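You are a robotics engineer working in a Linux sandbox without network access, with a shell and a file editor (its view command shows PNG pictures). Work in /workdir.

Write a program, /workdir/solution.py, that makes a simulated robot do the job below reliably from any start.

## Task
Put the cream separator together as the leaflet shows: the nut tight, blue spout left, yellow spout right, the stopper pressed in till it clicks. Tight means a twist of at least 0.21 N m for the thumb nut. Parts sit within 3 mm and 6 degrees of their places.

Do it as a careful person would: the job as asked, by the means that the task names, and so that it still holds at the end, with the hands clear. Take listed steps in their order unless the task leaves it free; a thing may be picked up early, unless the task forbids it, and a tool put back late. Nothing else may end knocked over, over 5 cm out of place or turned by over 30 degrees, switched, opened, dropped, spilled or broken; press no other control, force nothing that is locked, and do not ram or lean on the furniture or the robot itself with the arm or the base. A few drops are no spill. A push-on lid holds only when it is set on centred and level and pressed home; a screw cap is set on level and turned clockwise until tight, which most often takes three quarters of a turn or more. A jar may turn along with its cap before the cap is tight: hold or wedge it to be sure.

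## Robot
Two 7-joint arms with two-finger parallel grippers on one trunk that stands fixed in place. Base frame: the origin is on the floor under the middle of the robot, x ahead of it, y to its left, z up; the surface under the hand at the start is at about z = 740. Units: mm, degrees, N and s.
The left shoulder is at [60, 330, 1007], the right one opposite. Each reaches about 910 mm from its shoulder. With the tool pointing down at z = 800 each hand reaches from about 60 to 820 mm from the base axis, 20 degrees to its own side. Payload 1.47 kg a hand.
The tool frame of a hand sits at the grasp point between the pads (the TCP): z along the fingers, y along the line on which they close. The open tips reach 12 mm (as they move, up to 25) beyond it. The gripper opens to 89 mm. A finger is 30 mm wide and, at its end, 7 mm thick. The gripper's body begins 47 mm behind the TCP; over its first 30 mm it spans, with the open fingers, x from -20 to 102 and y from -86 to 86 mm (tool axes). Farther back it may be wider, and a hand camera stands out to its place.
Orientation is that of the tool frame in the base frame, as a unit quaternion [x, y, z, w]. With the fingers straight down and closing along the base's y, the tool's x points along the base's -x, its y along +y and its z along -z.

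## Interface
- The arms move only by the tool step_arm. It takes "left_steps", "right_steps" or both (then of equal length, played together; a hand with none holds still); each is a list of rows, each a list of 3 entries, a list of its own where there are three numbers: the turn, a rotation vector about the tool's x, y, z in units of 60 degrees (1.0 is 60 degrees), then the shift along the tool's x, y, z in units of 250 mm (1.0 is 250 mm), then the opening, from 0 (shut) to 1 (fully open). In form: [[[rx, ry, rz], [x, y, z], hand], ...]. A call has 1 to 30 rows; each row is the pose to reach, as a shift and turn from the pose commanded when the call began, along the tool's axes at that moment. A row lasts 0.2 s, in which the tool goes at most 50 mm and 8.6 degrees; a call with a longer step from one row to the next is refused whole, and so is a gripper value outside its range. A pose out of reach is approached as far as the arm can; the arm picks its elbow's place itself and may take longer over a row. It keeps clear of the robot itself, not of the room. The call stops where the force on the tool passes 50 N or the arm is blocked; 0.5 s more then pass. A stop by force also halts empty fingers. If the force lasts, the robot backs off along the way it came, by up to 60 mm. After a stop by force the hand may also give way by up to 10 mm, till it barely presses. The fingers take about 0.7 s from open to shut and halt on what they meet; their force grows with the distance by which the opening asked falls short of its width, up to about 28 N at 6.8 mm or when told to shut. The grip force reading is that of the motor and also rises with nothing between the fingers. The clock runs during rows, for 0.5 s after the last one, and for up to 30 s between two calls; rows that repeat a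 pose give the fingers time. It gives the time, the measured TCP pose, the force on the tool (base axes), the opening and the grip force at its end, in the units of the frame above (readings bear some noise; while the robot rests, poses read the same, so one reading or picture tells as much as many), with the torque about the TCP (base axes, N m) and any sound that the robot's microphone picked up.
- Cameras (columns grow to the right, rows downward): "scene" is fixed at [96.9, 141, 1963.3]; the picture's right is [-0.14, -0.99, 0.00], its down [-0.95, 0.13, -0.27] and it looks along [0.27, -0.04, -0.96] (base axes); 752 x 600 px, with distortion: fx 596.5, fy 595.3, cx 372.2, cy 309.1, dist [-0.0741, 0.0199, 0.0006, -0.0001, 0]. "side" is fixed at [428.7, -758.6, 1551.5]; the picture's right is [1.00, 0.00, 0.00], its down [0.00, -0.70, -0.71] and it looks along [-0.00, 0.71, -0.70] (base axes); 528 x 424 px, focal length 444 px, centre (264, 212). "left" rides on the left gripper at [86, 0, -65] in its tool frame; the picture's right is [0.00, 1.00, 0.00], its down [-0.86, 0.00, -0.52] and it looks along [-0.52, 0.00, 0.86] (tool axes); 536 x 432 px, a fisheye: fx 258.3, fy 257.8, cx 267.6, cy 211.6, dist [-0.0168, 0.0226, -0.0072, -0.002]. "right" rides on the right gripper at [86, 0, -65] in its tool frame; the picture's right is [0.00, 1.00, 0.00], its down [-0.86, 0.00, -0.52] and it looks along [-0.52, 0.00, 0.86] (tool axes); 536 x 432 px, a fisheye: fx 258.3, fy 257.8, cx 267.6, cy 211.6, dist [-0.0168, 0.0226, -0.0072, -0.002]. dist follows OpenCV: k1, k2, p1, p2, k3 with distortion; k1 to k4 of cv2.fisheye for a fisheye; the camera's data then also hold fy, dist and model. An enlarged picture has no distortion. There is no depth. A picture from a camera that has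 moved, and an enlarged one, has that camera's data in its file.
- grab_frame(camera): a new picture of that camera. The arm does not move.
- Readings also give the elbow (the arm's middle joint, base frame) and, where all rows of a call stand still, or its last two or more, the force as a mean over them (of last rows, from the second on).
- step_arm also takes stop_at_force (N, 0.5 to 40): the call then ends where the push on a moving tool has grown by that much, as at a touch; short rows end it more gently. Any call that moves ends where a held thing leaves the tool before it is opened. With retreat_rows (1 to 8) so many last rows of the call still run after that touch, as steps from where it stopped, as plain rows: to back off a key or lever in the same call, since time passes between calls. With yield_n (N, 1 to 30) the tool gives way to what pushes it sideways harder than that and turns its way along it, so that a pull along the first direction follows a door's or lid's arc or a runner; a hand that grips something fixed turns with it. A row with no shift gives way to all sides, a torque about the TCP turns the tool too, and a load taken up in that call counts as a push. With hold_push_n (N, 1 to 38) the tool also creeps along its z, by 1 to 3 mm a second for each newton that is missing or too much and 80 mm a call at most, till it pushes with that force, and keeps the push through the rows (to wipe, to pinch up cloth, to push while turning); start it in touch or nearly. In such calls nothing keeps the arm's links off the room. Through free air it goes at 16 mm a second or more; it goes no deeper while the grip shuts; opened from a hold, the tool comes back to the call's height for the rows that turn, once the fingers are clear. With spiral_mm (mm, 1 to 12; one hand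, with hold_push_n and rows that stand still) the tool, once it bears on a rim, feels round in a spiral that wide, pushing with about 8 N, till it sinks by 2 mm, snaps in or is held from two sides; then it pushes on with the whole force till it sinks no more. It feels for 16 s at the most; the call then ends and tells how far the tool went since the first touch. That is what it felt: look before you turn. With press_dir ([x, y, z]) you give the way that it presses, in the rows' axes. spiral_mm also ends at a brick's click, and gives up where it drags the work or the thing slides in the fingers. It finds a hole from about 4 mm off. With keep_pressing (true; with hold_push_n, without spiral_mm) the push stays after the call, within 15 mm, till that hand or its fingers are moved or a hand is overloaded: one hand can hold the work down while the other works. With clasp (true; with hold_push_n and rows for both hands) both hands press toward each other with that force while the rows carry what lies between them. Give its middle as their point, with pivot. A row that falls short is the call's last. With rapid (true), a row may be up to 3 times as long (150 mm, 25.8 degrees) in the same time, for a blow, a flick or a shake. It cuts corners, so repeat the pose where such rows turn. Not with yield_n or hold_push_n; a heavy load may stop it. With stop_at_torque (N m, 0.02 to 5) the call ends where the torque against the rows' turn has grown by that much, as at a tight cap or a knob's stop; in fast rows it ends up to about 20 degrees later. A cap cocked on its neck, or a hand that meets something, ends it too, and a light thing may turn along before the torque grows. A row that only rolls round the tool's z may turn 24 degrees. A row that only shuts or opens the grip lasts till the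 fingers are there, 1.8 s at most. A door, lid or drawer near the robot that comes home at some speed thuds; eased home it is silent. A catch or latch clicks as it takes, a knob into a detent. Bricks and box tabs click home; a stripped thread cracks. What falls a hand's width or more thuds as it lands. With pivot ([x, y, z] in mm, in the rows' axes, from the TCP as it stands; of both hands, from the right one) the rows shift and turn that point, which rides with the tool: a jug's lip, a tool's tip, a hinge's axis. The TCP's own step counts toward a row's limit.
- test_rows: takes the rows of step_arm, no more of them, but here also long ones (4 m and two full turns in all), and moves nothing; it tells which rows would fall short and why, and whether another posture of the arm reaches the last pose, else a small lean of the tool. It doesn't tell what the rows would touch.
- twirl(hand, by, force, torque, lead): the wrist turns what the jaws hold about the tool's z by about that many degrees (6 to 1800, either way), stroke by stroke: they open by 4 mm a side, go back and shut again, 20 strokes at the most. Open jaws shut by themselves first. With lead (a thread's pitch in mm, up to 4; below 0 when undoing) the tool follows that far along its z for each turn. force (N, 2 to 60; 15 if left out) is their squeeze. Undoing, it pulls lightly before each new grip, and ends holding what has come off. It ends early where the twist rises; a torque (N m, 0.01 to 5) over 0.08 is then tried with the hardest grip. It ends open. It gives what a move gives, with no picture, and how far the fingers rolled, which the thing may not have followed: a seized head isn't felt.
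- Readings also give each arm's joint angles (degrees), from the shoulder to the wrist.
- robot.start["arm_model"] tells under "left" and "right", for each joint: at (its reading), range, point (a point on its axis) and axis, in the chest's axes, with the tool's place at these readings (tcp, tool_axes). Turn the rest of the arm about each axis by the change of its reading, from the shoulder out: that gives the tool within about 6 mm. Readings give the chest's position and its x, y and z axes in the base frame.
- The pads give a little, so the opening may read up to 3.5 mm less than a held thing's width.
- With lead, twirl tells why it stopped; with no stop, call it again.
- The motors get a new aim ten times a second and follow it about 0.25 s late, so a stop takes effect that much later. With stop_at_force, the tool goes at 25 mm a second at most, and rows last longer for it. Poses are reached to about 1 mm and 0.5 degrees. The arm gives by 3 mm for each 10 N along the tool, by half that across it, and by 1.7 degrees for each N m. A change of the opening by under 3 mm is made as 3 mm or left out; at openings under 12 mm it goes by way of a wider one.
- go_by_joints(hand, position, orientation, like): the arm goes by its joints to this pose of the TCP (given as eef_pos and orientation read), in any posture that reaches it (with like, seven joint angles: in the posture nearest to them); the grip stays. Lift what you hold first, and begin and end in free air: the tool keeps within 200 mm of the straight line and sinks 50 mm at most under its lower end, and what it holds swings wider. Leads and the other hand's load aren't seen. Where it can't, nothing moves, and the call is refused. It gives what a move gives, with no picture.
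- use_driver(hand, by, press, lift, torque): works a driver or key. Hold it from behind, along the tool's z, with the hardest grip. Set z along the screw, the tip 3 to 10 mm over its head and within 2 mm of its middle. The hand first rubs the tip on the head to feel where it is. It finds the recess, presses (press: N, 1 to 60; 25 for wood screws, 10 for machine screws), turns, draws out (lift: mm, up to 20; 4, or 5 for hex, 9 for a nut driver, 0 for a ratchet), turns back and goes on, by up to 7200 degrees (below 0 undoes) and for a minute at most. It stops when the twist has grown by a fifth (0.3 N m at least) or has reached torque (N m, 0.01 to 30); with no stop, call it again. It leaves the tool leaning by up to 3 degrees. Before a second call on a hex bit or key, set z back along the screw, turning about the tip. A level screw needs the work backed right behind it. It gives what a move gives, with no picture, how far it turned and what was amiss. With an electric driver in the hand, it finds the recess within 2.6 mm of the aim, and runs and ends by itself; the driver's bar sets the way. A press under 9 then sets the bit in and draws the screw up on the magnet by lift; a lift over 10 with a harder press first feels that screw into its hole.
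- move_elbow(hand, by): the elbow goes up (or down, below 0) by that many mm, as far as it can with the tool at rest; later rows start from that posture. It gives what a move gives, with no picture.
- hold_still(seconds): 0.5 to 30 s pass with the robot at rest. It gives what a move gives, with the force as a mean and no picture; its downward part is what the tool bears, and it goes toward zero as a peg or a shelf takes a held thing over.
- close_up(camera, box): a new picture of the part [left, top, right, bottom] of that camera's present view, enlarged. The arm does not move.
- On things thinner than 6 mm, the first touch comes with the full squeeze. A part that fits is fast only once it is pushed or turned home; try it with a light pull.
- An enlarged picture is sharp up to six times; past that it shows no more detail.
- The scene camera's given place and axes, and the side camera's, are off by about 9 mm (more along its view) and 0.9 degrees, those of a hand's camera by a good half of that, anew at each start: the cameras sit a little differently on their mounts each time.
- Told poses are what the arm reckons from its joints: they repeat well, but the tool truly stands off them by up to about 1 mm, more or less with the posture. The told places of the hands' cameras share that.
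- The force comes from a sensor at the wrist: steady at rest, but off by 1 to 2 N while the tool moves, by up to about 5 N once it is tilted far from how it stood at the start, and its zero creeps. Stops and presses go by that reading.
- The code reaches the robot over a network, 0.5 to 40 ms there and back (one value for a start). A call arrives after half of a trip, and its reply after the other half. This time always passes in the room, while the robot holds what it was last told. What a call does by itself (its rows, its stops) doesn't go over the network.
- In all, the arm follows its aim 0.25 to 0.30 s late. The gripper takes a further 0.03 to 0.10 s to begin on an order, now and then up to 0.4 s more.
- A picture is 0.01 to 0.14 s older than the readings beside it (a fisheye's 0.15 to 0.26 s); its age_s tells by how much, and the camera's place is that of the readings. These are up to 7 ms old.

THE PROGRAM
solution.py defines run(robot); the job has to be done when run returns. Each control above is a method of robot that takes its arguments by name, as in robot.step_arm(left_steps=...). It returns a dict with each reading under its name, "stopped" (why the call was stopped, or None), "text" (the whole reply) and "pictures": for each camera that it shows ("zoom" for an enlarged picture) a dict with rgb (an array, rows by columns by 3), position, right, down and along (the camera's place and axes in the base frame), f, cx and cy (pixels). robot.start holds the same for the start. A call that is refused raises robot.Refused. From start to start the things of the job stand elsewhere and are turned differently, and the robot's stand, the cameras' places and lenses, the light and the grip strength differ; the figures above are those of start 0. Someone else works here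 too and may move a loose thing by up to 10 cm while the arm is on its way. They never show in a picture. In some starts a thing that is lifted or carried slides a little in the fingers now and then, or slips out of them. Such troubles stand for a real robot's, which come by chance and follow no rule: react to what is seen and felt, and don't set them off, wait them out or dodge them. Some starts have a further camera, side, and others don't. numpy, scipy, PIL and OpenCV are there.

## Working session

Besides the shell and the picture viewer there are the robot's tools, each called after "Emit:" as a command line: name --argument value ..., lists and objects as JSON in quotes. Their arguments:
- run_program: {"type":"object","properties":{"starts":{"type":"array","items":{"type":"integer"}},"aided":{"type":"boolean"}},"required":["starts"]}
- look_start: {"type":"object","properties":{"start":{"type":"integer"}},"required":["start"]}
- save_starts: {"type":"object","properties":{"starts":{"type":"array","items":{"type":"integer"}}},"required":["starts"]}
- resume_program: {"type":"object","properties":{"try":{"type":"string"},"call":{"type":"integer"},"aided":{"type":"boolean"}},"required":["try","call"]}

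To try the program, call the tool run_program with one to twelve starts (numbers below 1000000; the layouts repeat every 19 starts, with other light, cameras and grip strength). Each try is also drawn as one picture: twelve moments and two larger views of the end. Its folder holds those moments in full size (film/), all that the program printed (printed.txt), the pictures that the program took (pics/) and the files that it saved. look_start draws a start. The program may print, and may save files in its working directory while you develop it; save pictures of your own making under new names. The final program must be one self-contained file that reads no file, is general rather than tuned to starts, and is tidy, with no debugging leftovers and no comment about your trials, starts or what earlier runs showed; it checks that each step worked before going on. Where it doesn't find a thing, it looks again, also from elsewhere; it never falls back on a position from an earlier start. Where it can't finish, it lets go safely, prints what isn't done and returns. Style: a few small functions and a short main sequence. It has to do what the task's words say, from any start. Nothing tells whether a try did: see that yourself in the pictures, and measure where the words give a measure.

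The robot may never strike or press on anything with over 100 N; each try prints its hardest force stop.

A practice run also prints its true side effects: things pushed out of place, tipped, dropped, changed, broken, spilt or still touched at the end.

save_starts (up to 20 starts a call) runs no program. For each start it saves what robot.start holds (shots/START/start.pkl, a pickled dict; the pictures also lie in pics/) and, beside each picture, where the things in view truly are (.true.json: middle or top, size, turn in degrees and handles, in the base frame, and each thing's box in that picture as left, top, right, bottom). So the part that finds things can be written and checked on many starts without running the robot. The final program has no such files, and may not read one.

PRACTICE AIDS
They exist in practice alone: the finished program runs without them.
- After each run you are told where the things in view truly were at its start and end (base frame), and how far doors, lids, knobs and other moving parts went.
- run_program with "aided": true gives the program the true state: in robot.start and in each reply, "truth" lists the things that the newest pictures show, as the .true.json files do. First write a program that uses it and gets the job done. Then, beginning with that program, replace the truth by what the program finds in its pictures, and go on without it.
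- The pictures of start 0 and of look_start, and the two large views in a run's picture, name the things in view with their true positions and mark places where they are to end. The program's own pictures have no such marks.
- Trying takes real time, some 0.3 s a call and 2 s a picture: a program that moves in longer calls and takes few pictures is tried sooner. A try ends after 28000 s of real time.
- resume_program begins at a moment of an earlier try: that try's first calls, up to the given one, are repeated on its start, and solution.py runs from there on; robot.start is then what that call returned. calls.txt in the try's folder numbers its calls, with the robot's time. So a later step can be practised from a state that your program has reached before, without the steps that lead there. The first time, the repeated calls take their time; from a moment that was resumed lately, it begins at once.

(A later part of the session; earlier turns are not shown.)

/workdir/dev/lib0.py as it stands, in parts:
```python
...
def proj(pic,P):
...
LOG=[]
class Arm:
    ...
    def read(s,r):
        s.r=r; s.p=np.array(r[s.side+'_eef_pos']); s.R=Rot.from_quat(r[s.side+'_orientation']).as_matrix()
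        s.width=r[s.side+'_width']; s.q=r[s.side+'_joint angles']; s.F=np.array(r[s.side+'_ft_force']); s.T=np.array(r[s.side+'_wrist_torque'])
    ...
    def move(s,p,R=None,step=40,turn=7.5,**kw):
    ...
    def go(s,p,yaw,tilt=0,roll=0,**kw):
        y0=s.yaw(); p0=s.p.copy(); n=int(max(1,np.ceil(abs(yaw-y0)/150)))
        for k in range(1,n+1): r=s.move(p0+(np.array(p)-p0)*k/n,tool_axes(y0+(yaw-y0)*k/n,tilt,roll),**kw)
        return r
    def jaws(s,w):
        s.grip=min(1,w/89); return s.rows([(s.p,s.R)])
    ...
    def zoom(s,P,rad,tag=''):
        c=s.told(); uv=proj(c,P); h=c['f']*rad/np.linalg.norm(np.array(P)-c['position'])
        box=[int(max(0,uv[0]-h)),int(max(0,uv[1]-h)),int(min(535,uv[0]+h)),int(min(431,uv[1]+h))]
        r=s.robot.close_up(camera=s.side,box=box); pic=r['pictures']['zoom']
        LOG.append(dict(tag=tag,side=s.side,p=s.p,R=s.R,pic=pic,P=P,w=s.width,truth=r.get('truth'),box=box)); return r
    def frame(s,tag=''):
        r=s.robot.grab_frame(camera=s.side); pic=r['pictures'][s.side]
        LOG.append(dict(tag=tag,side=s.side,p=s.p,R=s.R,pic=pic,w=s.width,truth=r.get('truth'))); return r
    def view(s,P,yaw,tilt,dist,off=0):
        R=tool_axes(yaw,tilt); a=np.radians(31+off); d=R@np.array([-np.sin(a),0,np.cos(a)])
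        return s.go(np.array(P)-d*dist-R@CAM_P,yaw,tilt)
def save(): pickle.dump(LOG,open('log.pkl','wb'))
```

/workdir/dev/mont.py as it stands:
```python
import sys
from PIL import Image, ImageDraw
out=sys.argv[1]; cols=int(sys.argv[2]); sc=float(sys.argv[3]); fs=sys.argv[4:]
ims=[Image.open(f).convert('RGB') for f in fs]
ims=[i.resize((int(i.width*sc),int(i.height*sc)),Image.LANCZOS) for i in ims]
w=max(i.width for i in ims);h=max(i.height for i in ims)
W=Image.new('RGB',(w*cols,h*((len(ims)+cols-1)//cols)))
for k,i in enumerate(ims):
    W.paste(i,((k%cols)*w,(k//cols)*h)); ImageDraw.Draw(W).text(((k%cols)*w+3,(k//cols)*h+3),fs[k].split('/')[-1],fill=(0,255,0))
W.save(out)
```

Emit:
run_program --starts '[2]' --aided true

```text
start 2: the program ran to its end; ended at 129 s after 96 calls; force stops 0; side effects: none; picture: runs/004_start2/film.png
truly, at the start (base frame, mm): bowl foot middle [323.0, -156.0, 755.0], turned 61.0 degrees; rubber ring middle [363.0, -44.0, 744.0], turned -146.0 degrees; steel cone middle [353.0, 120.0, 749.0], turned -47.0 degrees; steel cone middle [379.0, 252.0, 749.0], turned 75.0 degrees; steel cone middle [469.0, 18.0, 749.0], turned -43.0 degrees; brass cone middle [510.0, 125.0, 749.0], turned -126.0 degrees; bowl hood middle [343.0, 350.0, 768.0], turned -161.0 degrees; blue spout middle [333.0, -322.0, 765.0], turned -91.0 degrees; yellow spout middle [675.0, -225.0, 764.0], turned -86.0 degrees; float chamber middle [385.0, -502.0, 761.0], turned -69.0 degrees; milk float middle [657.0, 48.0, 751.0], turned 136.0 degrees; milk tank middle [622.0, -565.0, 777.0], turned 163.0 degrees; thumb nut middle [541.0, 18.0, 747.0], turned -43.0 degrees; tank stopper middle [741.0, -15.0, 750.0], turned -83.0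 degrees; tap block middle [620.0, 160.0, 751.0], turned -90.0 degrees
truly, at the end (base frame, mm): bowl foot middle [323.0, -156.0, 755.0], turned 61.0 degrees; rubber ring middle [363.0, -44.0, 744.0], turned -146.0 degrees; steel cone middle [353.0, 120.0, 749.0], turned -47.0 degrees; steel cone middle [379.0, 252.0, 749.0], turned 75.0 degrees; steel cone middle [469.0, 18.0, 749.0], turned -43.0 degrees; brass cone middle [510.0, 125.0, 749.0], turned -126.0 degrees; bowl hood middle [343.0, 350.0, 768.0], turned -161.0 degrees; blue spout middle [333.0, -322.0, 765.0], turned -91.0 degrees; yellow spout middle [675.0, -225.0, 764.0], turned -86.0 degrees; float chamber middle [385.0, -502.0, 761.0], turned -69.0 degrees; milk float middle [657.0, 48.0, 751.0], turned 136.0 degrees; milk tank middle [622.0, -565.0, 777.0], turned 163.0 degrees; thumb nut middle [541.0, 18.0, 747.0], turned -43.0 degrees; tank stopper middle [741.0, -15.0, 750.0], turned -83.0 degrees
117.9, -142.4] 42.05022406578064
rubber ring ([1.2, -1.3, 1.7], np.float64(0.67)) [70.7, 55.6, -14.8, 46.2, -0.5, 100.7, -29.9] 44.744818925857544
rubber ring ([0.8, 0.1, -1.1], np.float64(0.49)) [35.6, 49.0, 6.9, 34.5, 15.0, 126.9, -143.5] 47.21001935005188
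bowl foot ([2.0, 5.9, 1.9], np.float64(1.8)) [80.3, 69.4, -8.5, 19.0, -9.1, 109.0, -47.1] 50.85423564910889
bowl foot ([-41.8, -30.6, -50.4], np.float64(31.75)) [56.9, 58.9, 5.4, 20.3, 7.1, 116.6, -111.7] 52.88968753814697
150 ([-0.9, -0.6, -1.6], np.float64(0.15)) [57.0, -3.1, -22.8, 117.8, -1.2, 65.1, -115.4] 58.2354850769043
90 ([-1.5, 0.8, -0.6], np.float64(0.66)) [58.4, 10.8, -28.6, 108.4, 5.3, 62.3, -62.7] 60.22438669204712
30 ([-4.3, -1.9, 1.3], np.float64(2.66)) [32.5, 67.6, -27.6, 20.3, 22.2, 117.8, -10.1] 62.52674913406372
-30 ([-0.3, 0.5, -0.1], np.float64(0.23)) [70.4, 16.6, -53.1, 106.9, 14.4, 63.9, 42.0] 64.64825177192688
-90 ([0.6, -0.4, 0.3], np.float64(0.39)) [92.4, 21.2, -70.1, 104.6, 6.6, 73.9, 110.6] 66.50677585601807
-130 ([-0.3, -0.1, 1.0], np.float64(0.39)) [58.0, -52.6, -43.2, 152.0, -29.9, 55.3, 166.7] 68.09805417060852
blue spout ([-0.4, -0.1, 0.3], np.float64(0.19)) [128.0, -61.4, -85.1, 107.6, -50.7, 108.6, 25.3] 72.14062595367432
blue spout ([0.4, 1.2, -1.0], np.float64(0.49)) [87.6, -79.3, -54.3, 143.6, -57.1, 96.5, 26.2] 74.1247386932373
blue spout ([0.4, -0.8, 0.0], np.float64(0.2)) [55.0, -108.8, -28.4, 156.4, -40.5, 94.4, 7.0] 75.43624210357666
yellow spout ([0.8, -0.3, 0.4], np.float64(0.11)) [131.5, -42.8, -90.9, 120.2, -73.7, 71.1, -77.6] 79.184396982193
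yellow spout ([-0.6, 0.3, -0.5], np.float64(0.3)) [143.5, -57.3, -96.0, 79.1, -51.8, 92.4, -108.4] 80.61058259010315
yellow spout ([-59.9, 35.6, -60.0], np.float64(18.28)) [174.9, -64.8, -108.5, 21.1, -50.2, 118.1, -128.7] 81.87638711929321
float chamber ([0.1, -0.1, -0.9], np.float64(0.26)) [121.9, -43.6, -119.7, 85.7, -36.6, 98.3, 4.5] 85.4086377620697
float chamber ([0.4, -0.4, 1.1], np.float64(0.5)) [46.5, -33.8, -63.2, 132.0, -32.2, 63.0, -1.6] 86.5906617641449
float chamber ([0.0, 0.4, -0.3], np.float64(0.7)) [14.8, -79.2, -41.0, 152.7, -38.1, 65.7, -5.2] 88.0101101398468
milk tank ([-0.1, 0.3, 0.1], np.float64(0.26)) [94.4, -33.5, -89.2, 123.3, -66.0, 64.8, -80.3] 91.04673480987549
milk tank ([0.0, 0.3, 0.1], np.float64(0.22)) [109.0, -50.5, -99.4, 82.5, -44.9, 89.4, -110.1] 92.58780169487
milk tank ([-30.0, 58.1, -57.9], np.float64(17.34)) [136.9, -61.0, -110.4, 29.7, -43.6, 116.8, -126.2] 93.87145376205444
```

View /workdir/runs/003_start10/pics/000_side.png

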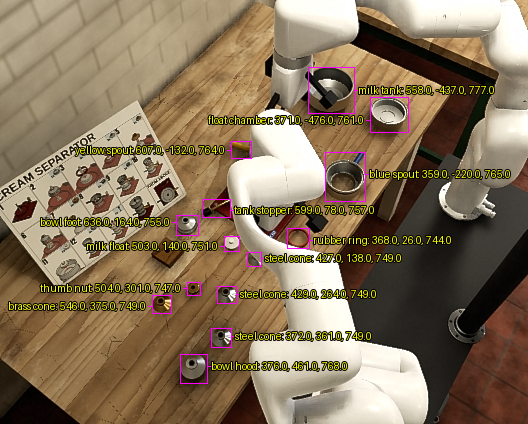

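```bash
cd /workdir; ls runs/004_start2; head -38 runs/004_start2/printed.txt | cut -c1-900; python3 - <<'E'
import pickle,numpy as np
from PIL import Image
L=pickle.load(open('runs/004_start2/log.pkl','rb'))
np.set_printoptions(precision=2,suppress=True)
import os; os.makedirs('dev/t',exist_ok=True)
from scipy.spatial.transform import Rotation as Rot
a=np.radians(31.2); M=np.array([[0,1,0],[-np.cos(a),0,-np.sin(a)],[-np.sin(a),0,np.cos(a)]]).T
for i,l in enumerate(L):
    c=l['pic']; A=l['R'].T@np.array([c['right'],c['down'],c['along']]).T
    if i%3==0: print(i,l['tag'],l['R'].T@(c['position']-l['p']),Rot.from_matrix(M.T@A).as_rotvec(degrees=True),c['f'],c['rgb'].shape,c['age_s'])
    Image.fromarray(c['rgb']).save(f'dev/t/{i:02d}.png')
E
python3 dev/mont.py dev/a.png 5 0.75 dev/t/0[0-9].png dev/t/1[0-9].png dev/t/2[0-2].png
```

```text
calls.txt
film
film.png
log.pkl
pics
printed.txt
solution.py
-180.00011459155903 180.0
time_s: 3.2
left_eef_pos: [432.6, 164.2, 1069.0]
left_orientation: [0.0, 1.0, 0.001, -0.001]
left_ft_force: [0.2, 0.3, -0.2]
left_wrist_torque: [-0.04, 0.03, 0.0]
left_width: 88.7
left_grip_force: 0.1
left_joint angles: [81.5, -22.2, -47.5, 114.1, -16.4, 81.8, -141.4]
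left_elbow: [87.0, 412.9, 1292.1]
right_eef_pos: [350.3, -480.5, 1080.8]
right_orientation: [0.708, 0.706, 0.001, -0.001]
right_ft_force: [-0.1, 0.1, 0.1]
right_wrist_torque: [-0.01, -0.01, -0.01]
right_width: 88.7
right_grip_force: 0.0
right_joint angles: [26.7, -40.3, -36.9, 124.4, -22.8, 89.7, -92.8]
right_elbow: [-66.9, -428.9, 1258.0]
right joints allow a turn about the tool's z of: [300.0, -140.0]
chest position: [-0.1, -0.0, 1006.9]
chest axes: [[1.0, 0.0, 0.0], [0.0, 1.0, 0.0], [0.0, 0.0, 1.0]] dict_keys(['stopped', 'text', 'time_s', 'left_eef_pos', 'left_orientation', 'left_ft_force', 'left_wrist_torque', 'left_width', 'left_grip_force', 'left_joint angles', 'left_elbow', 'right_eef_pos', 'right_orientation', 'right_ft_force', 'right_wrist_torque', 'right_width', 'right_grip_force', 'right_joint angles', 'right_elbow', "right joints allow a turn about the tool's z of", 'chest position', 'chest axes', 'truth', 'pictures']) [] 1.620476484298706
-150 ([-0.3, 0.5, 0.5], np.float64(0.37)) [80.1, 32.5, -40.8, 77.6, 21.1, 77.2, -110.6] 3.1267566680908203
-90 ([-0.9, -1.2, 0.0], np.float64(0.42)) [73.4, 48.9, -47.8, 60.8, 34.3, 83.1, -57.6] 5.475144386291504
-30 ([-75.1, 5.9, 26.3], np.float64(50.33)) [55.2, 65.5, -42.1, 23.5, 36.5, 102.1, -37.6] 6.762599468231201
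30 ([0.3, -0.4, 0.0], np.float64(0.25)) [76.9, 51.8, -64.8, 68.7, 45.4, 85.2, 49.0] 9.00518274307251
90 ([-0.7, 0.3, 0.2], np.float64(0.32)) [77.5, 60.0, -73.4, 51.9, 43.4, 103.2, 116.0] 10.956726789474487
130 ([0.4, 0.8, 0.8], np.float64(0.09)) [139.2, 55.3, -114.8, 133.1, 64.7, 69.2, 127.3] 12.465936660766602
bowl hood ([0.8, -0.9, 0.0], np.float64(0.37)) [126.5, -27.8, -119.4, 103.9, -19.9, 88.6, 14.5] 16.31396198272705
bowl hood ([-0.1, -0.8, -0.2], np.float64(0.24)) [85.0, -56.1, -70.1, 103.5, -19.3, 113.1, -109.4] 19.094144582748413
brass cone ([1.4, 1.8, -1.7], np.float64(0.46)) [73.4, 46.0, -44.0, 75.6, 9.6, 83.9, -56.7] 22.363368034362793
brass cone ([-2.1, -4.9, -6.0], np.float64(3.15)) [15.8, 55.9, -17.0, 21.7, 32.7, 132.1, -143.8] 24.809105157852173
milk float ([1.4, 0.2, 0.6], np.float64(0.16)) [70.9, 25.7, -30.9, 103.6, -15.2, 47.6, -96.9] 27.644516706466675
milk float ([-79.3, -36.9, -65.8], np.float64(27.05)) [28.2, 60.3, -13.3, 21.3, 16.8, 106.3, -133.9] 29.324580669403076
thumb nut ([-0.1, 0.4, 0.9], np.float64(0.07)) [80.5, 15.4, -26.5, 115.3, -23.5, 51.0, -80.1] 31.755889654159546
thumb nut ([-41.4, -17.1, -33.7], np.float64(13.91)) [29.6, 54.7, -10.3, 27.0, 21.5, 117.1, -139.1] 33.94838047027588
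tank stopper ([0.8, 0.9, -0.5], np.float64(0.3)) [61.6, 31.7, -27.2, 96.6, -8.6, 38.4, -124.1] 36.19372606277466
tank stopper ([-127.9, -24.4, -97.0], np.float64(38.56)) [35.0, 58.5, -14.1, 32.4, 10.2, 86.8, -141.5] 37.67638540267944
tap block ([-1.0, 0.2, 0.4], np.float64(0.14)) [56.0, 5.1, -20.0, 127.8, -32.7, 41.5, -90.3] 40.174450635910034
0 base [ 85.9    0.05 -64.79] [ 0.09 -0.13 -0.06] 534.2 (536, 536, 3) 0.245
3 base [ 85.97   0.02 -64.81] [-0.01  0.12  0.01] 440.4 (536, 536, 3) 0.243
6 full [ 86.15  -0.03 -65.16] [-0.03  0.06  0.02] 258.3 (432, 536, 3) 0.234
9 brass cone [ 85.86  -0.15 -64.74] [ 0.12  0.01 -0.04] 1743.0 (536, 536, 3) 0.229
12 milk float [ 86.14   0.04 -64.99] [ 0.04 -0.06 -0.11] 1879.0 (536, 536, 3) 0.244
15 tank stopper [ 86.07  -0.42 -64.9 ] [ 0.01 -0.02 -0.04] 1289.2 (536, 536, 3) 0.248
18 tap block [ 86.05  -0.5  -65.14] [ 0.03 -0.   -0.12] 1533.7 (536, 536, 3) 0.228
21 bowl foot [ 86.23  -0.17 -65.28] [ 0.12  0.09 -0.07] 1717.6 (536, 536, 3) 0.251
24 base [ 86.86   0.88 -64.36] [ 0.11  0.11 -0.06] 437.5 (536, 536, 3) 0.213
27 base [ 86.86   0.79 -64.36] [ 0.24 -0.04 -0.03] 487.7 (536, 536, 3) 0.224
30 blue spout [ 86.7    0.81 -64.24] [ 0.04  0.09 -0.04] 740.5 (536, 536, 3) 0.212
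33 yellow spout [ 86.78   0.42 -64.32] [-0.02  0.04 -0.05] 740.5 (536, 536, 3) 0.229
36 float chamber [ 86.94   0.62 -64.02] [ 0.08  0.05 -0.07] 745.3 (536, 536, 3) 0.218
39 milk tank [ 86.9    0.47 -64.24] [-0.01  0.05 -0.04] 740.5 (536, 536, 3) 0.223
```

View /workdir/dev/a.png

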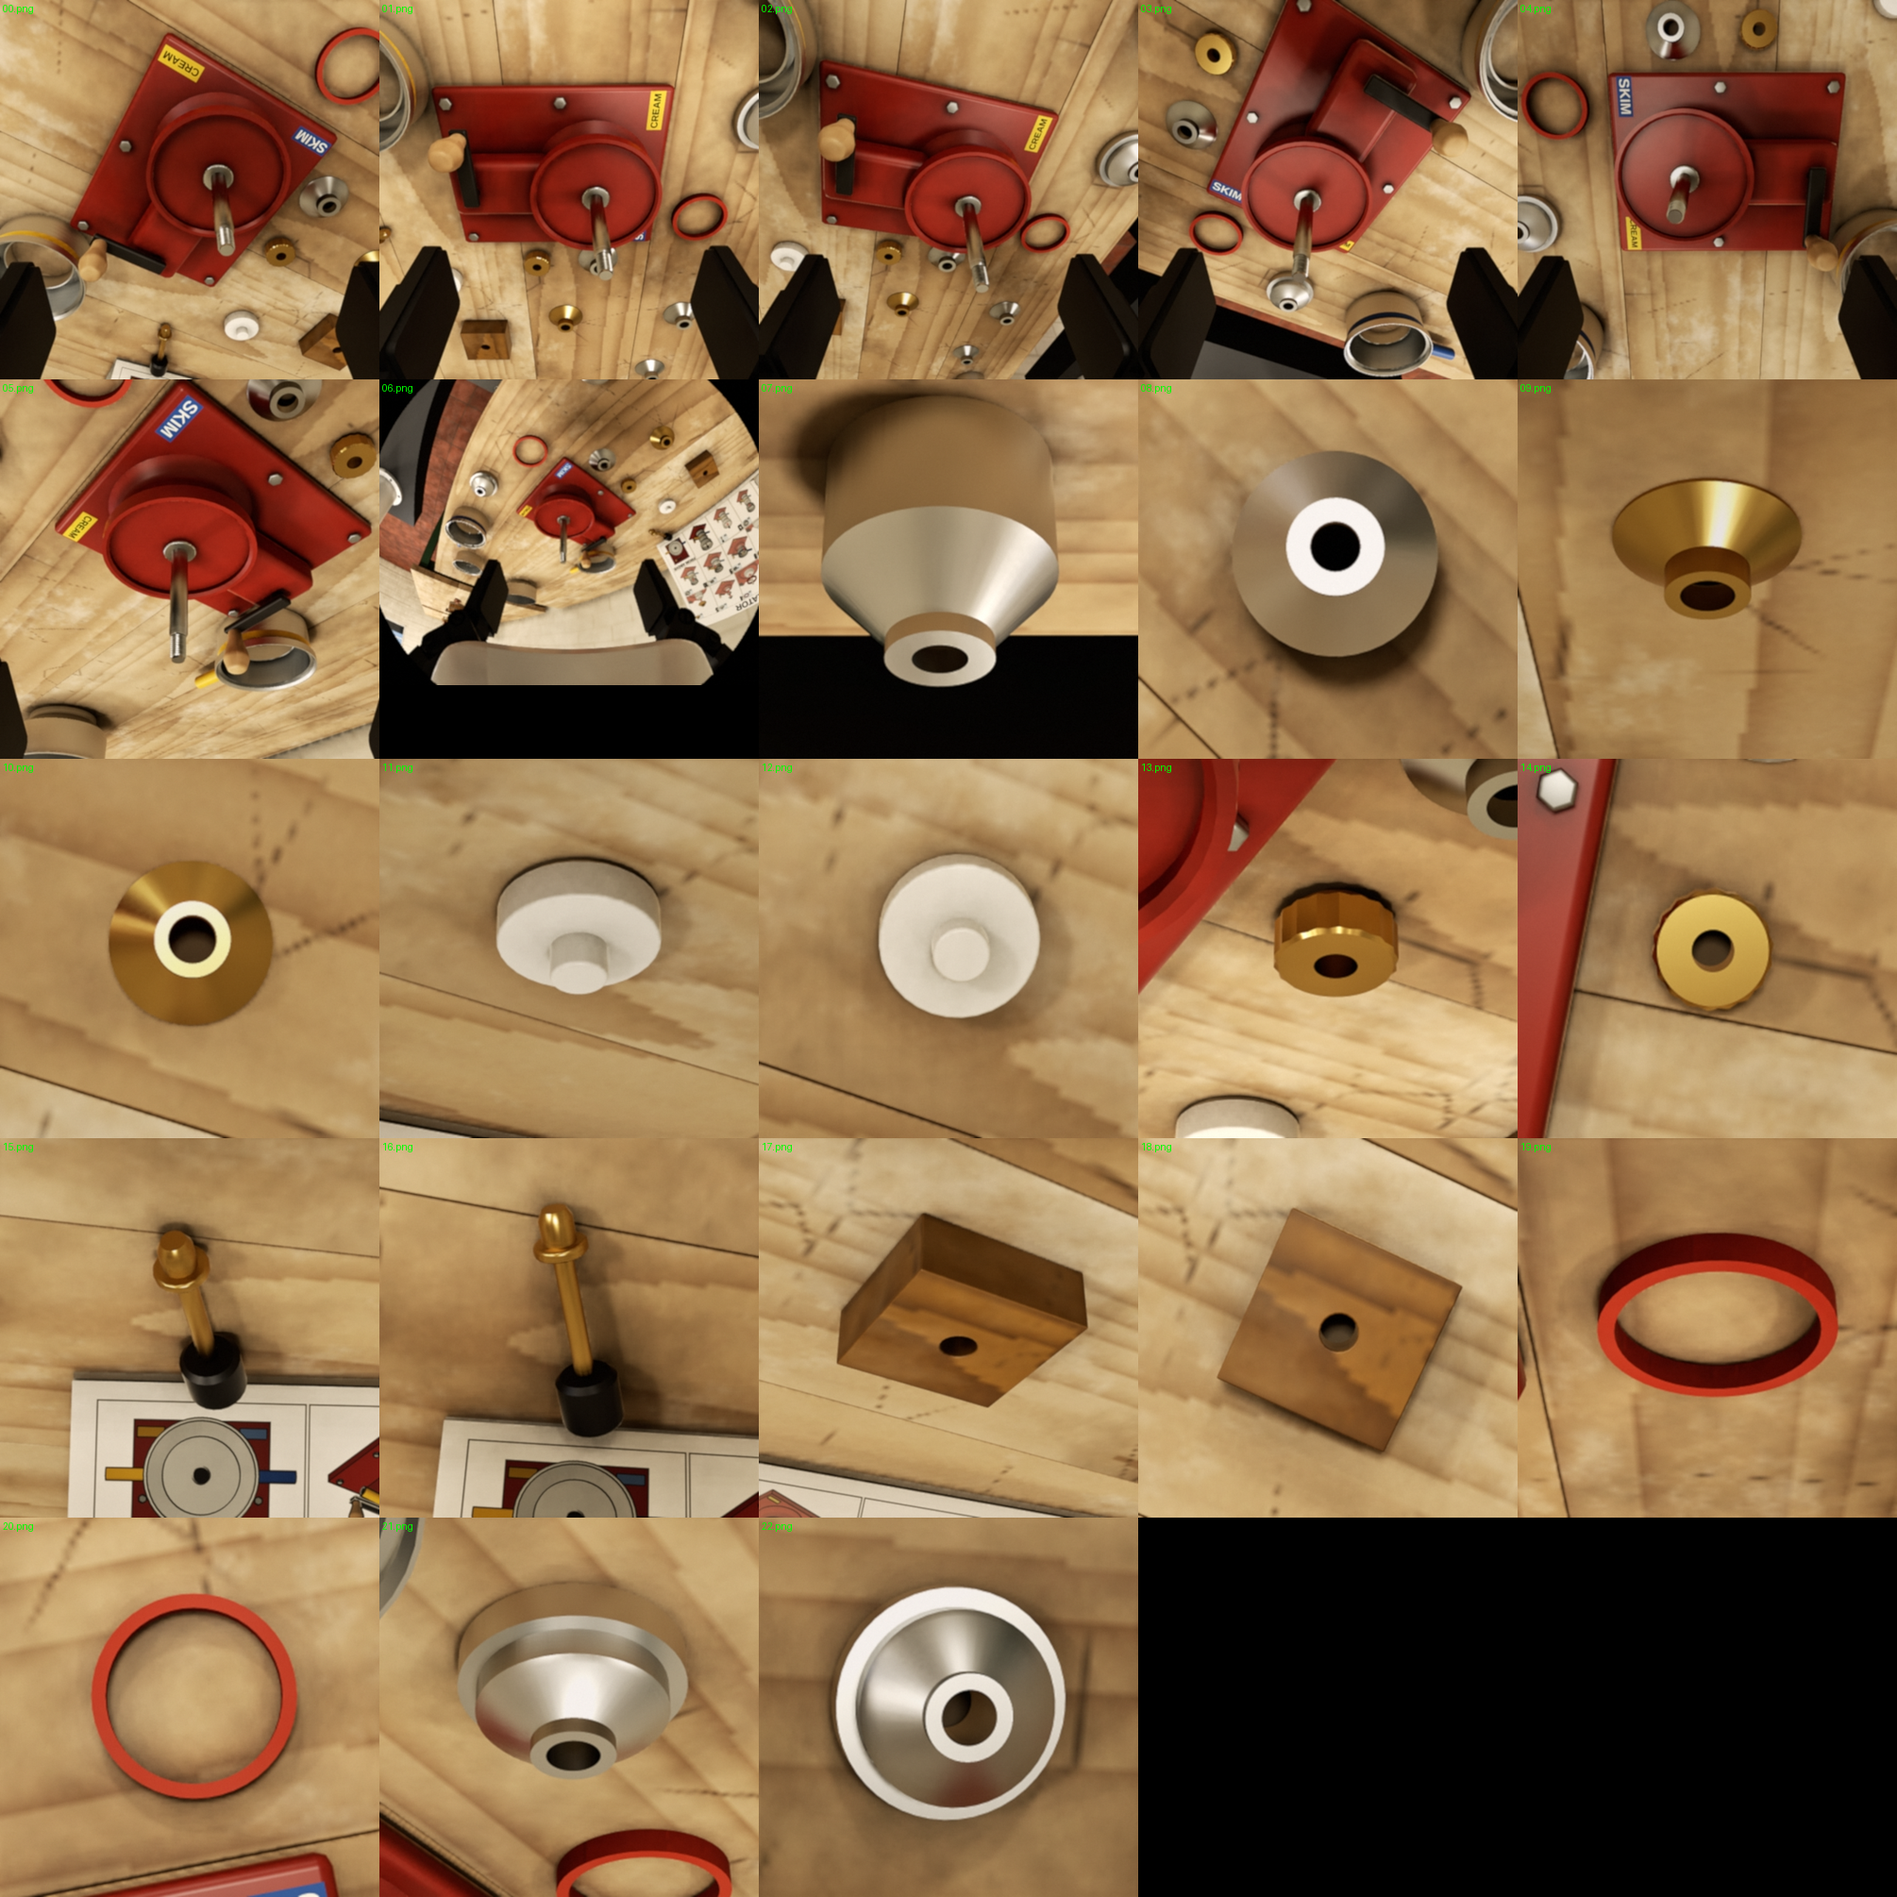

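```bash
cd /workdir; python3 dev/mont.py dev/a.png 4 0.85 dev/t/{29,32,35,38,30,33,36,39,31,34,37,40}.png
```

```text
(no output)
```

View /workdir/dev/a.png

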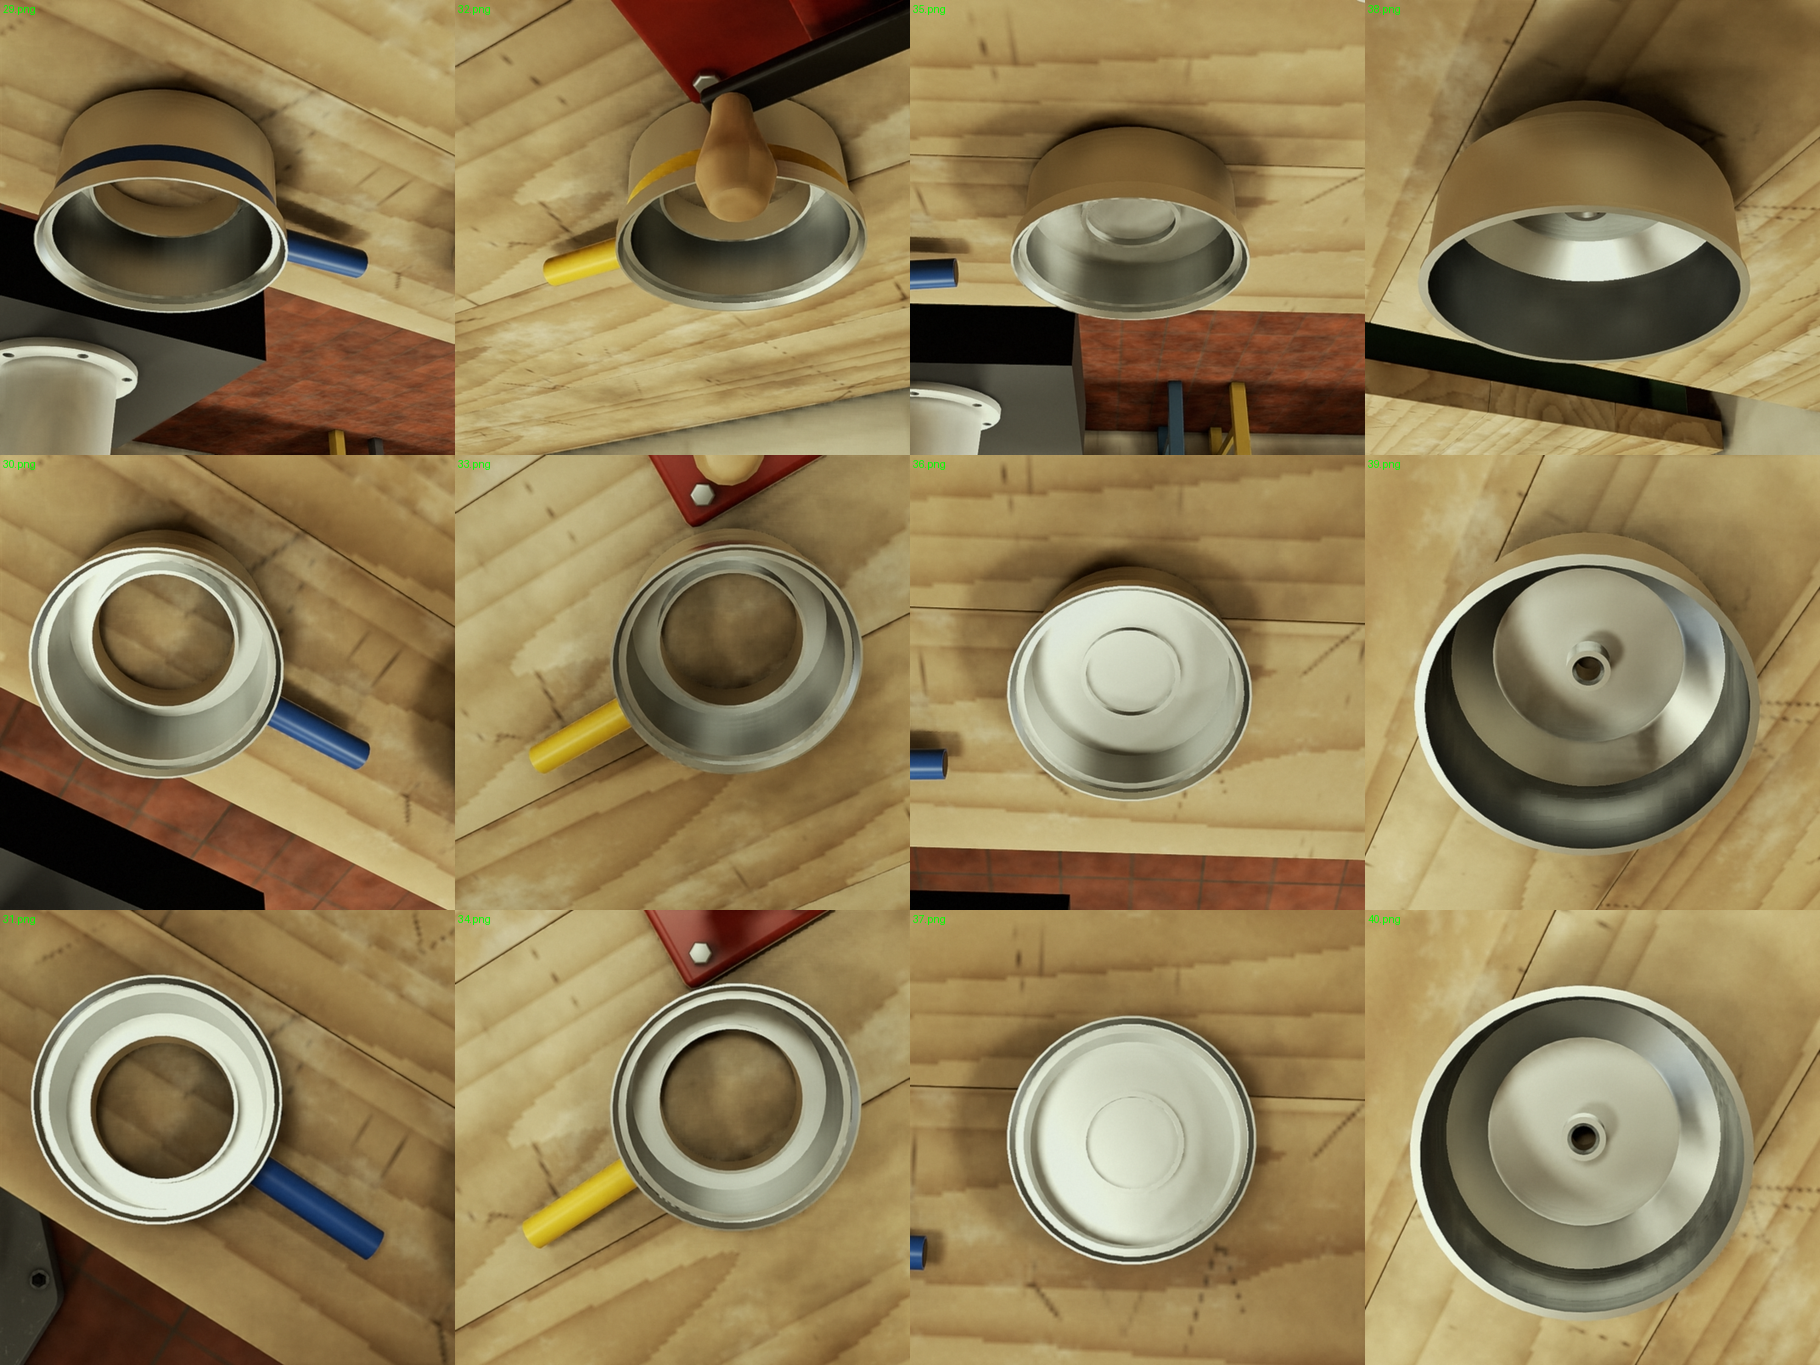

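```bash
cd /workdir; cat dev/lib0.py - > solution.py <<'E'
def run(robot):
    L,Rr=Arm(robot,'left'),Arm(robot,'right')
    T={}
    for t in robot.start['truth']: T.setdefault(t['name'],np.array(t['centre']))
    def still(a): a.read(robot.hold_still(seconds=0.8))
    r=Rr.go([350,-480,1080],90)
    B=[505,-100,790]
    for yaw,tilt,d in [(-170,0,300),(-90,0,260),(-40,-25,260),(30,0,260),(90,15,280),(110,-25,300)]:
        r=L.view(B,yaw,tilt,d); still(L); L.zoom(B,130,'base'); L.zoom([505,-100,850],60,'spindle')
    for n,yaw in [('bowl hood',0),('steel cone',-30),('brass cone',-90),('milk float',-150),('thumb nut',-130),('tank stopper',-170),('tap block',-150),('rubber ring',-90),('bowl foot',-150)]:
        L.move([L.p[0],L.p[1],1000])
        for tilt,d in [(-25,300),(0,200)]:
            L.view(T[n],yaw,tilt,d+(60 if n in('thumb nut','tank stopper') and tilt==0 else 0)); still(L); L.zoom(T[n],60 if 'ta' in n else 40,n)
        L.zoom(T[n],130,'wide')
    L.move([L.p[0],L.p[1],1000])
    L.go([450,450,900],-90); still(L)
    for w in (89,70,50,30,15,0):
        L.jaws(w); still(L); L.frame('fingers'); L.zoom(L.p,60,'fingersz'); print(w,L.width,L.r['left_grip_force'],L.p)
    for k in range(5):
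        still(L); print(L.p,L.r['left_orientation'],L.F,L.T); L.frame('rep'); print({k:v for k,v in LOG[-1]['pic'].items() if k in('position','along','right')})
    L.go([350,480,1080],-90)
    for yaw,tilt,d in [(170,0,300),(90,0,260),(30,0,260),(-30,0,260),(-90,15,280),(-110,-25,300)]:
        r=Rr.view(B,yaw,tilt,d); still(Rr); Rr.zoom(B,130,'base'); Rr.zoom([505,-100,850],60,'spindle')
    Rr.move([Rr.p[0],Rr.p[1],1000])
    Rr.view(T['tank stopper'],-90,-10,260); still(Rr); Rr.zoom(T['tank stopper'],55,'tank stopper');Rr.zoom(T['tank stopper'],150,'wide')
    for n in ['yellow spout','milk tank','float chamber','blue spout']:
        Rr.move([Rr.p[0],Rr.p[1],1000])
        for tilt,d in [(-35,330),(-5,240),(25,300)]:
            yaw=np.degrees(np.arctan2(T[n][1]+330,T[n][0]-60))+(-110 if T[n][0]>500 else -30)
            Rr.view(T[n],yaw,tilt,d); still(Rr); print(n,Rr.err,Rr.q); Rr.zoom(T[n],85,n)
        Rr.zoom(T[n],170,'wide')
    save()
E
```

```text
(no output)
```

Emit:
run_program --starts '[2]' --aided true

```text
start 2: the program ran to its end; ended at 207 s after 208 calls; force stops 0; side effects: none; picture: runs/005_start2/film.png
truly, at the start (base frame, mm): bowl foot middle [323.0, -156.0, 755.0], turned 61.0 degrees; rubber ring middle [363.0, -44.0, 744.0], turned -146.0 degrees; steel cone middle [353.0, 120.0, 749.0], turned -47.0 degrees; steel cone middle [379.0, 252.0, 749.0], turned 75.0 degrees; steel cone middle [469.0, 18.0, 749.0], turned -43.0 degrees; brass cone middle [510.0, 125.0, 749.0], turned -126.0 degrees; bowl hood middle [343.0, 350.0, 768.0], turned -161.0 degrees; blue spout middle [333.0, -322.0, 765.0], turned -91.0 degrees; yellow spout middle [675.0, -225.0, 764.0], turned -86.0 degrees; float chamber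 middle [385.0, -502.0, 761.0], turned -69.0 degrees; milk float middle [657.0, 48.0, 751.0], turned 136.0 degrees; milk tank middle [622.0, -565.0, 777.0], turned 163.0 degrees; thumb nut middle [541.0, 18.0, 747.0], turned -43.0 degrees; tank stopper middle [741.0, -15.0, 750.0], turned -83.0 degrees; tap block middle [620.0, 160.0, 751.0], turned -90.0 degrees
truly, at the end (base frame, mm): bowl foot middle [323.0, -156.0, 755.0], turned 61.0 degrees; rubber ring middle [363.0, -44.0, 744.0], turned -146.0 degrees; steel cone middle [353.0, 120.0, 749.0], turned -47.0 degrees; steel cone middle [379.0, 252.0, 749.0], turned 75.0 degrees; steel cone middle [469.0, 18.0, 749.0], turned -43.0 degrees; brass cone middle [510.0, 125.0, 749.0], turned -126.0 degrees; bowl hood middle [343.0, 350.0, 768.0], turned -161.0 degrees; blue spout middle [333.0, -322.0, 765.0], turned -91.0 degrees; yellow spout middle [675.0, -225.0, 764.0], turned -86.0 degrees; float chamber middle [385.0, -502.0, 761.0], turned -69.0 degrees; milk float middle [657.0, 48.0, 751.0], turned 136.0 degrees; milk tank middle [622.0, -565.0, 777.0], turned 163.0 degrees; thumb nut middle [541.0, 18.0, 747.0], turned -43.0 degrees; tank stopper middle [741.0, -15.0, 750.0], turned -83.0 degrees
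89 88.7 0.0 [452.5 450.  901.8]
70 70.0 0.0 [452.5 450.  901.9]
50 50.0 0.1 [452.5 450.  901.9]
30 29.9 0.0 [452.5 450.  901.9]
15 15.0 0.0 [452.5 450.  901.9]
0 0.0 22.5 [452.5 450.  901.9]
[452.5 450.  901.9] [-0.705, 0.709, 0.0, -0.001] [-0.1 -0.1  0.7] [ 0.02 -0.01  0.  ]
{'position': array([452.4, 364.2, 967. ]), 'right': array([-1.0e+00,  3.4e-03,  6.0e-04]), 'along': array([ 0.0013,  0.5144, -0.8575])}
[452.5 450.  901.9] [-0.705, 0.709, 0.0, -0.001] [0.  0.1 0.7] [-0.01  0.    0.  ]
{'position': array([452.4, 364.2, 967. ]), 'right': array([-1.0e+00,  3.4e-03,  5.0e-04]), 'along': array([ 0.0013,  0.5144, -0.8575])}
[452.5 450.  901.9] [-0.705, 0.709, 0.0, -0.001] [-0.1  0.   0.6] [ 0.   -0.02 -0.01]
{'position': array([452.4, 364.2, 967. ]), 'right': array([-1.0e+00,  3.4e-03,  6.0e-04]), 'along': array([ 0.0013,  0.5144, -0.8575])}
[452.5 450.  901.9] [-0.705, 0.709, 0.0, -0.001] [-0.1  0.1  0.6] [-0.02 -0.02  0.  ]
{'position': array([452.4, 364.2, 967. ]), 'right': array([-1.0e+00,  3.4e-03,  6.0e-04]), 'along': array([ 0.0013,  0.5144, -0.8575])}
[452.5 450.  901.9] [-0.705, 0.709, 0.0, -0.001] [-0.2 -0.1  0.5] [ 0.01 -0.04  0.  ]
{'position': array([452.4, 364.2, 967. ]), 'right': array([-1.0e+00,  3.4e-03,  6.0e-04]), 'along': array([ 0.0013,  0.5144, -0.8575])}
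yellow spout ([0.3, 1.8, 0.4], np.float64(0.28)) [15.6, 41.8, -50.8, 88.6, 63.6, 86.9, 50.9]
yellow spout ([1.0, -2.5, 0.8], np.float64(0.37)) [45.3, 45.0, -60.0, 85.9, 45.4, 73.4, 79.1]
yellow spout ([-0.2, -0.4, 0.1], np.float64(0.37)) [43.5, 60.6, -63.2, 46.5, 26.4, 98.5, 100.9]
milk tank ([1.3, 2.0, 1.2], np.float64(0.22)) [-12.1, 40.8, -57.1, 91.8, 64.7, 89.2, 49.8]
milk tank ([-3.2, -3.2, 0.3], np.float64(0.18)) [18.5, 45.2, -67.3, 89.6, 47.8, 75.4, 76.7]
milk tank ([0.7, 1.0, -0.0], np.float64(0.27)) [16.6, 59.3, -69.7, 53.3, 29.5, 97.9, 97.8]
float chamber ([0.3, -1.0, 0.5], np.float64(0.24)) [-25.2, 58.8, -40.6, 48.8, 36.1, 116.4, 3.1]
float chamber ([1.7, 1.4, -0.6], np.float64(0.33)) [40.3, -8.0, -70.9, 130.8, -6.7, 56.6, 31.6]
float chamber ([-1.1, -0.6, -1.4], np.float64(0.21)) [13.7, -43.4, -29.4, 155.4, -47.9, 54.8, 71.8]
blue spout ([0.2, -0.7, -0.6], np.float64(0.44)) [19.0, 37.3, -45.3, 88.6, 25.8, 101.0, -3.1]
blue spout ([0.7, -0.1, -1.2], np.float64(0.24)) [40.3, -29.0, -42.6, 148.1, -19.0, 59.9, 40.8]
blue spout ([-0.8, 0.3, -0.5], np.float64(0.54)) [30.2, -66.8, -9.8, 168.1, -31.9, 65.9, 63.9]
```

```bash
cd /workdir; cat > dev/ba.py <<'E'
import sys; sys.path.insert(0,'/workdir/dev')
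from lib0 import *
from scipy.optimize import least_squares
np.set_printoptions(precision=2,suppress=True,linewidth=170)
def fix(pic,x):
    A=np.array([pic['right'],pic['down'],pic['along']]).T
    c=dict(pic); c['position']=pic['position']+A@x[:3]; A=A@Rot.from_rotvec(x[3:6],degrees=True).as_matrix()
    c['right'],c['down'],c['along']=A.T
    if len(x)>6: c['f']=pic['f']*(1+x[6]/100)
    return c
def back(pic,uv,z):
    d=((uv[:,0:1]-pic['cx'])/pic['f'])*pic['right']+((uv[:,1:2]-pic['cy'])/pic['f'])*pic['down']+pic['along']
    return pic['position']+d*((z-pic['position'][2])/d[:,2:3])
def ortho(pic,x0,y0,n,m,res,z):
    X,Y=np.meshgrid(x0+res*np.arange(n),y0+res*np.arange(m))
    P=np.stack([X,Y,np.full_like(X,z)],-1); uv=proj(pic,P).astype(np.float32)
    uv[((P-pic['position'])@pic['along']<1)]=-9
    return cv2.remap(pic['rgb'],uv[...,0],uv[...,1],cv2.INTER_CUBIC),(uv.min(-1)>8)&(uv.max(-1)<527)
if __name__=='__main__':
  L=pickle.load(open(sys.argv[1],'rb')); out={}
  for side in ('left','right'):
    V=[l for l in L if l['side']==side and l['tag'] in('base','wide')]
    sift=cv2.SIFT_create(contrastThreshold=0.01); F=[]
    for l in V:
        o,m=ortho(l['pic'],200,-750,1100,2000,0.6,740.)
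        k,d=sift.detectAndCompute(cv2.cvtColor(o,cv2.COLOR_RGB2GRAY),m.astype(np.uint8))
        P=np.array([[200+.6*(a.pt[0]-.25),-750+.6*(a.pt[1]-.25),740] for a in k]); F.append((P,proj(l['pic'],P),d))
    M=[]
    for i in range(len(V)):
        for j in range(i):
            m=cv2.BFMatcher().knnMatch(F[i][2],F[j][2],k=2)
            g=np.array([(a.queryIdx,a.trainIdx) for a,b in m if a.distance<.7*b.distance and np.linalg.norm(F[i][0][a.queryIdx]-F[j][0][a.trainIdx])<25])
            if len(g)>15: M.append((i,j,F[i][1][g[:,0]],F[j][1][g[:,1]]))
    def res(x,z=740,per=False):
        C=[fix(l['pic'],x[:7] if not per else x[:6]+x[6+6*i:12+6*i]) for i,l in enumerate(V)]
        r=[(back(C[i],a,z)-back(C[j],b,z))[:,:2].ravel() for i,j,a,b in M]
        if per: r.append((x[6:].reshape(-1,6)*[.1,.1,.1,1,1,1]).ravel())
        return np.concatenate(r)
    for nm,f,n in(('6',res,6),('f',res,7),('z',lambda x:res(x[:6],740+x[6]),7),('per',lambda x:res(x,per=True),6+6*len(V))):
        s=least_squares(f,np.zeros(n),loss='soft_l1',f_scale=.3); s=least_squares(f,s.x,loss='cauchy',f_scale=.3)
        print(side,nm,len(s.fun)//2,s.x[:7],np.median(abs(s.fun)))
        if nm=='6': out[side]=s.x
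    print(s.x[6:].reshape(-1,6))
  pickle.dump(out,open('/workdir/dev/cal.pkl','wb'))
E
python3 dev/ba.py runs/005_start2/log.pkl
```

```text
left 6 3861 [-1.73  3.19 -5.13  0.05  0.1   0.11] 0.3316680645465997
left f 3861 [-1.75  3.04 -5.54  0.02  0.11  0.11  0.18] 0.32866451573909217
left z 3861 [-1.66  2.54 -4.02  0.05  0.09  0.11 -1.29] 0.31205268854034074
left per 3906 [ -0.04 -27.06 207.37  -0.56  -2.1    3.31   0.68] 4.869842447874362e-05
[[   0.68    0.31  135.57   -0.      0.     -0.  ]
 [  -0.8     1.08   96.1    -0.     -0.      0.  ]
 [  -0.14   -7.81   85.04    0.      0.     -0.  ]
 [  -1.12    0.37   95.19   -0.     -0.      0.  ]
 [  -0.54   11.43  119.88   -0.     -0.      0.  ]
 [   1.49  -15.22  120.21    0.      0.     -0.  ]
 [ 449.97 -128.41  -69.22    0.      0.     -0.  ]
 [ 113.   -185.22 -123.14   -0.      0.     -0.  ]
 [   4.7  -170.75 -115.97    0.      0.      0.  ]
 [ -51.7  -154.09 -103.49    0.     -0.      0.  ]
 [ -46.98  -74.11    0.24    0.      0.     -0.  ]
 [ -42.98 -182.44  -73.76   -0.     -0.      0.  ]
 [-167.65 -176.61 -116.04   -0.      0.     -0.  ]
 [-143.02  -22.24  -33.04   -0.     -0.      0.  ]
 [ -41.85  179.2   102.3     0.     -0.     -0.  ]]
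right 6 4660 [ 3.04  1.21  0.74 -0.02 -0.02  0.05] 0.29974330472853694
right f 4660 [ 3.03  0.99 -0.5  -0.06 -0.02  0.05  0.38] 0.2998824636489985
right z 4660 [ 3.08  0.93  1.38 -0.03 -0.03  0.04 -0.61] 0.2879053252462569
right per 4693 [ -0.6  -24.94 327.35  -0.25  -0.2    0.4    0.52] 2.5010073869680127e-05
[[   0.52   -0.45   13.7     0.      0.      0.  ]
 [  -0.34    0.24  -24.48   -0.     -0.      0.  ]
 [  -0.36    0.03  -24.09   -0.     -0.      0.  ]
 [   1.12    0.39  -25.     -0.      0.     -0.  ]
 [  -0.63   10.57    0.44   -0.     -0.     -0.  ]
 [  -0.24  -15.74   -0.72   -0.     -0.     -0.  ]
 [ 237.24  -45.87 -117.27    0.     -0.     -0.  ]
 [ 188.96  114.46    5.9     0.     -0.      0.  ]
 [ 400.14  279.28   39.12    0.      0.      0.  ]
 [-315.99  298.58   21.86   -0.      0.      0.  ]
 [-275.83  -22.03   -7.27    0.      0.     -0.  ]]
```

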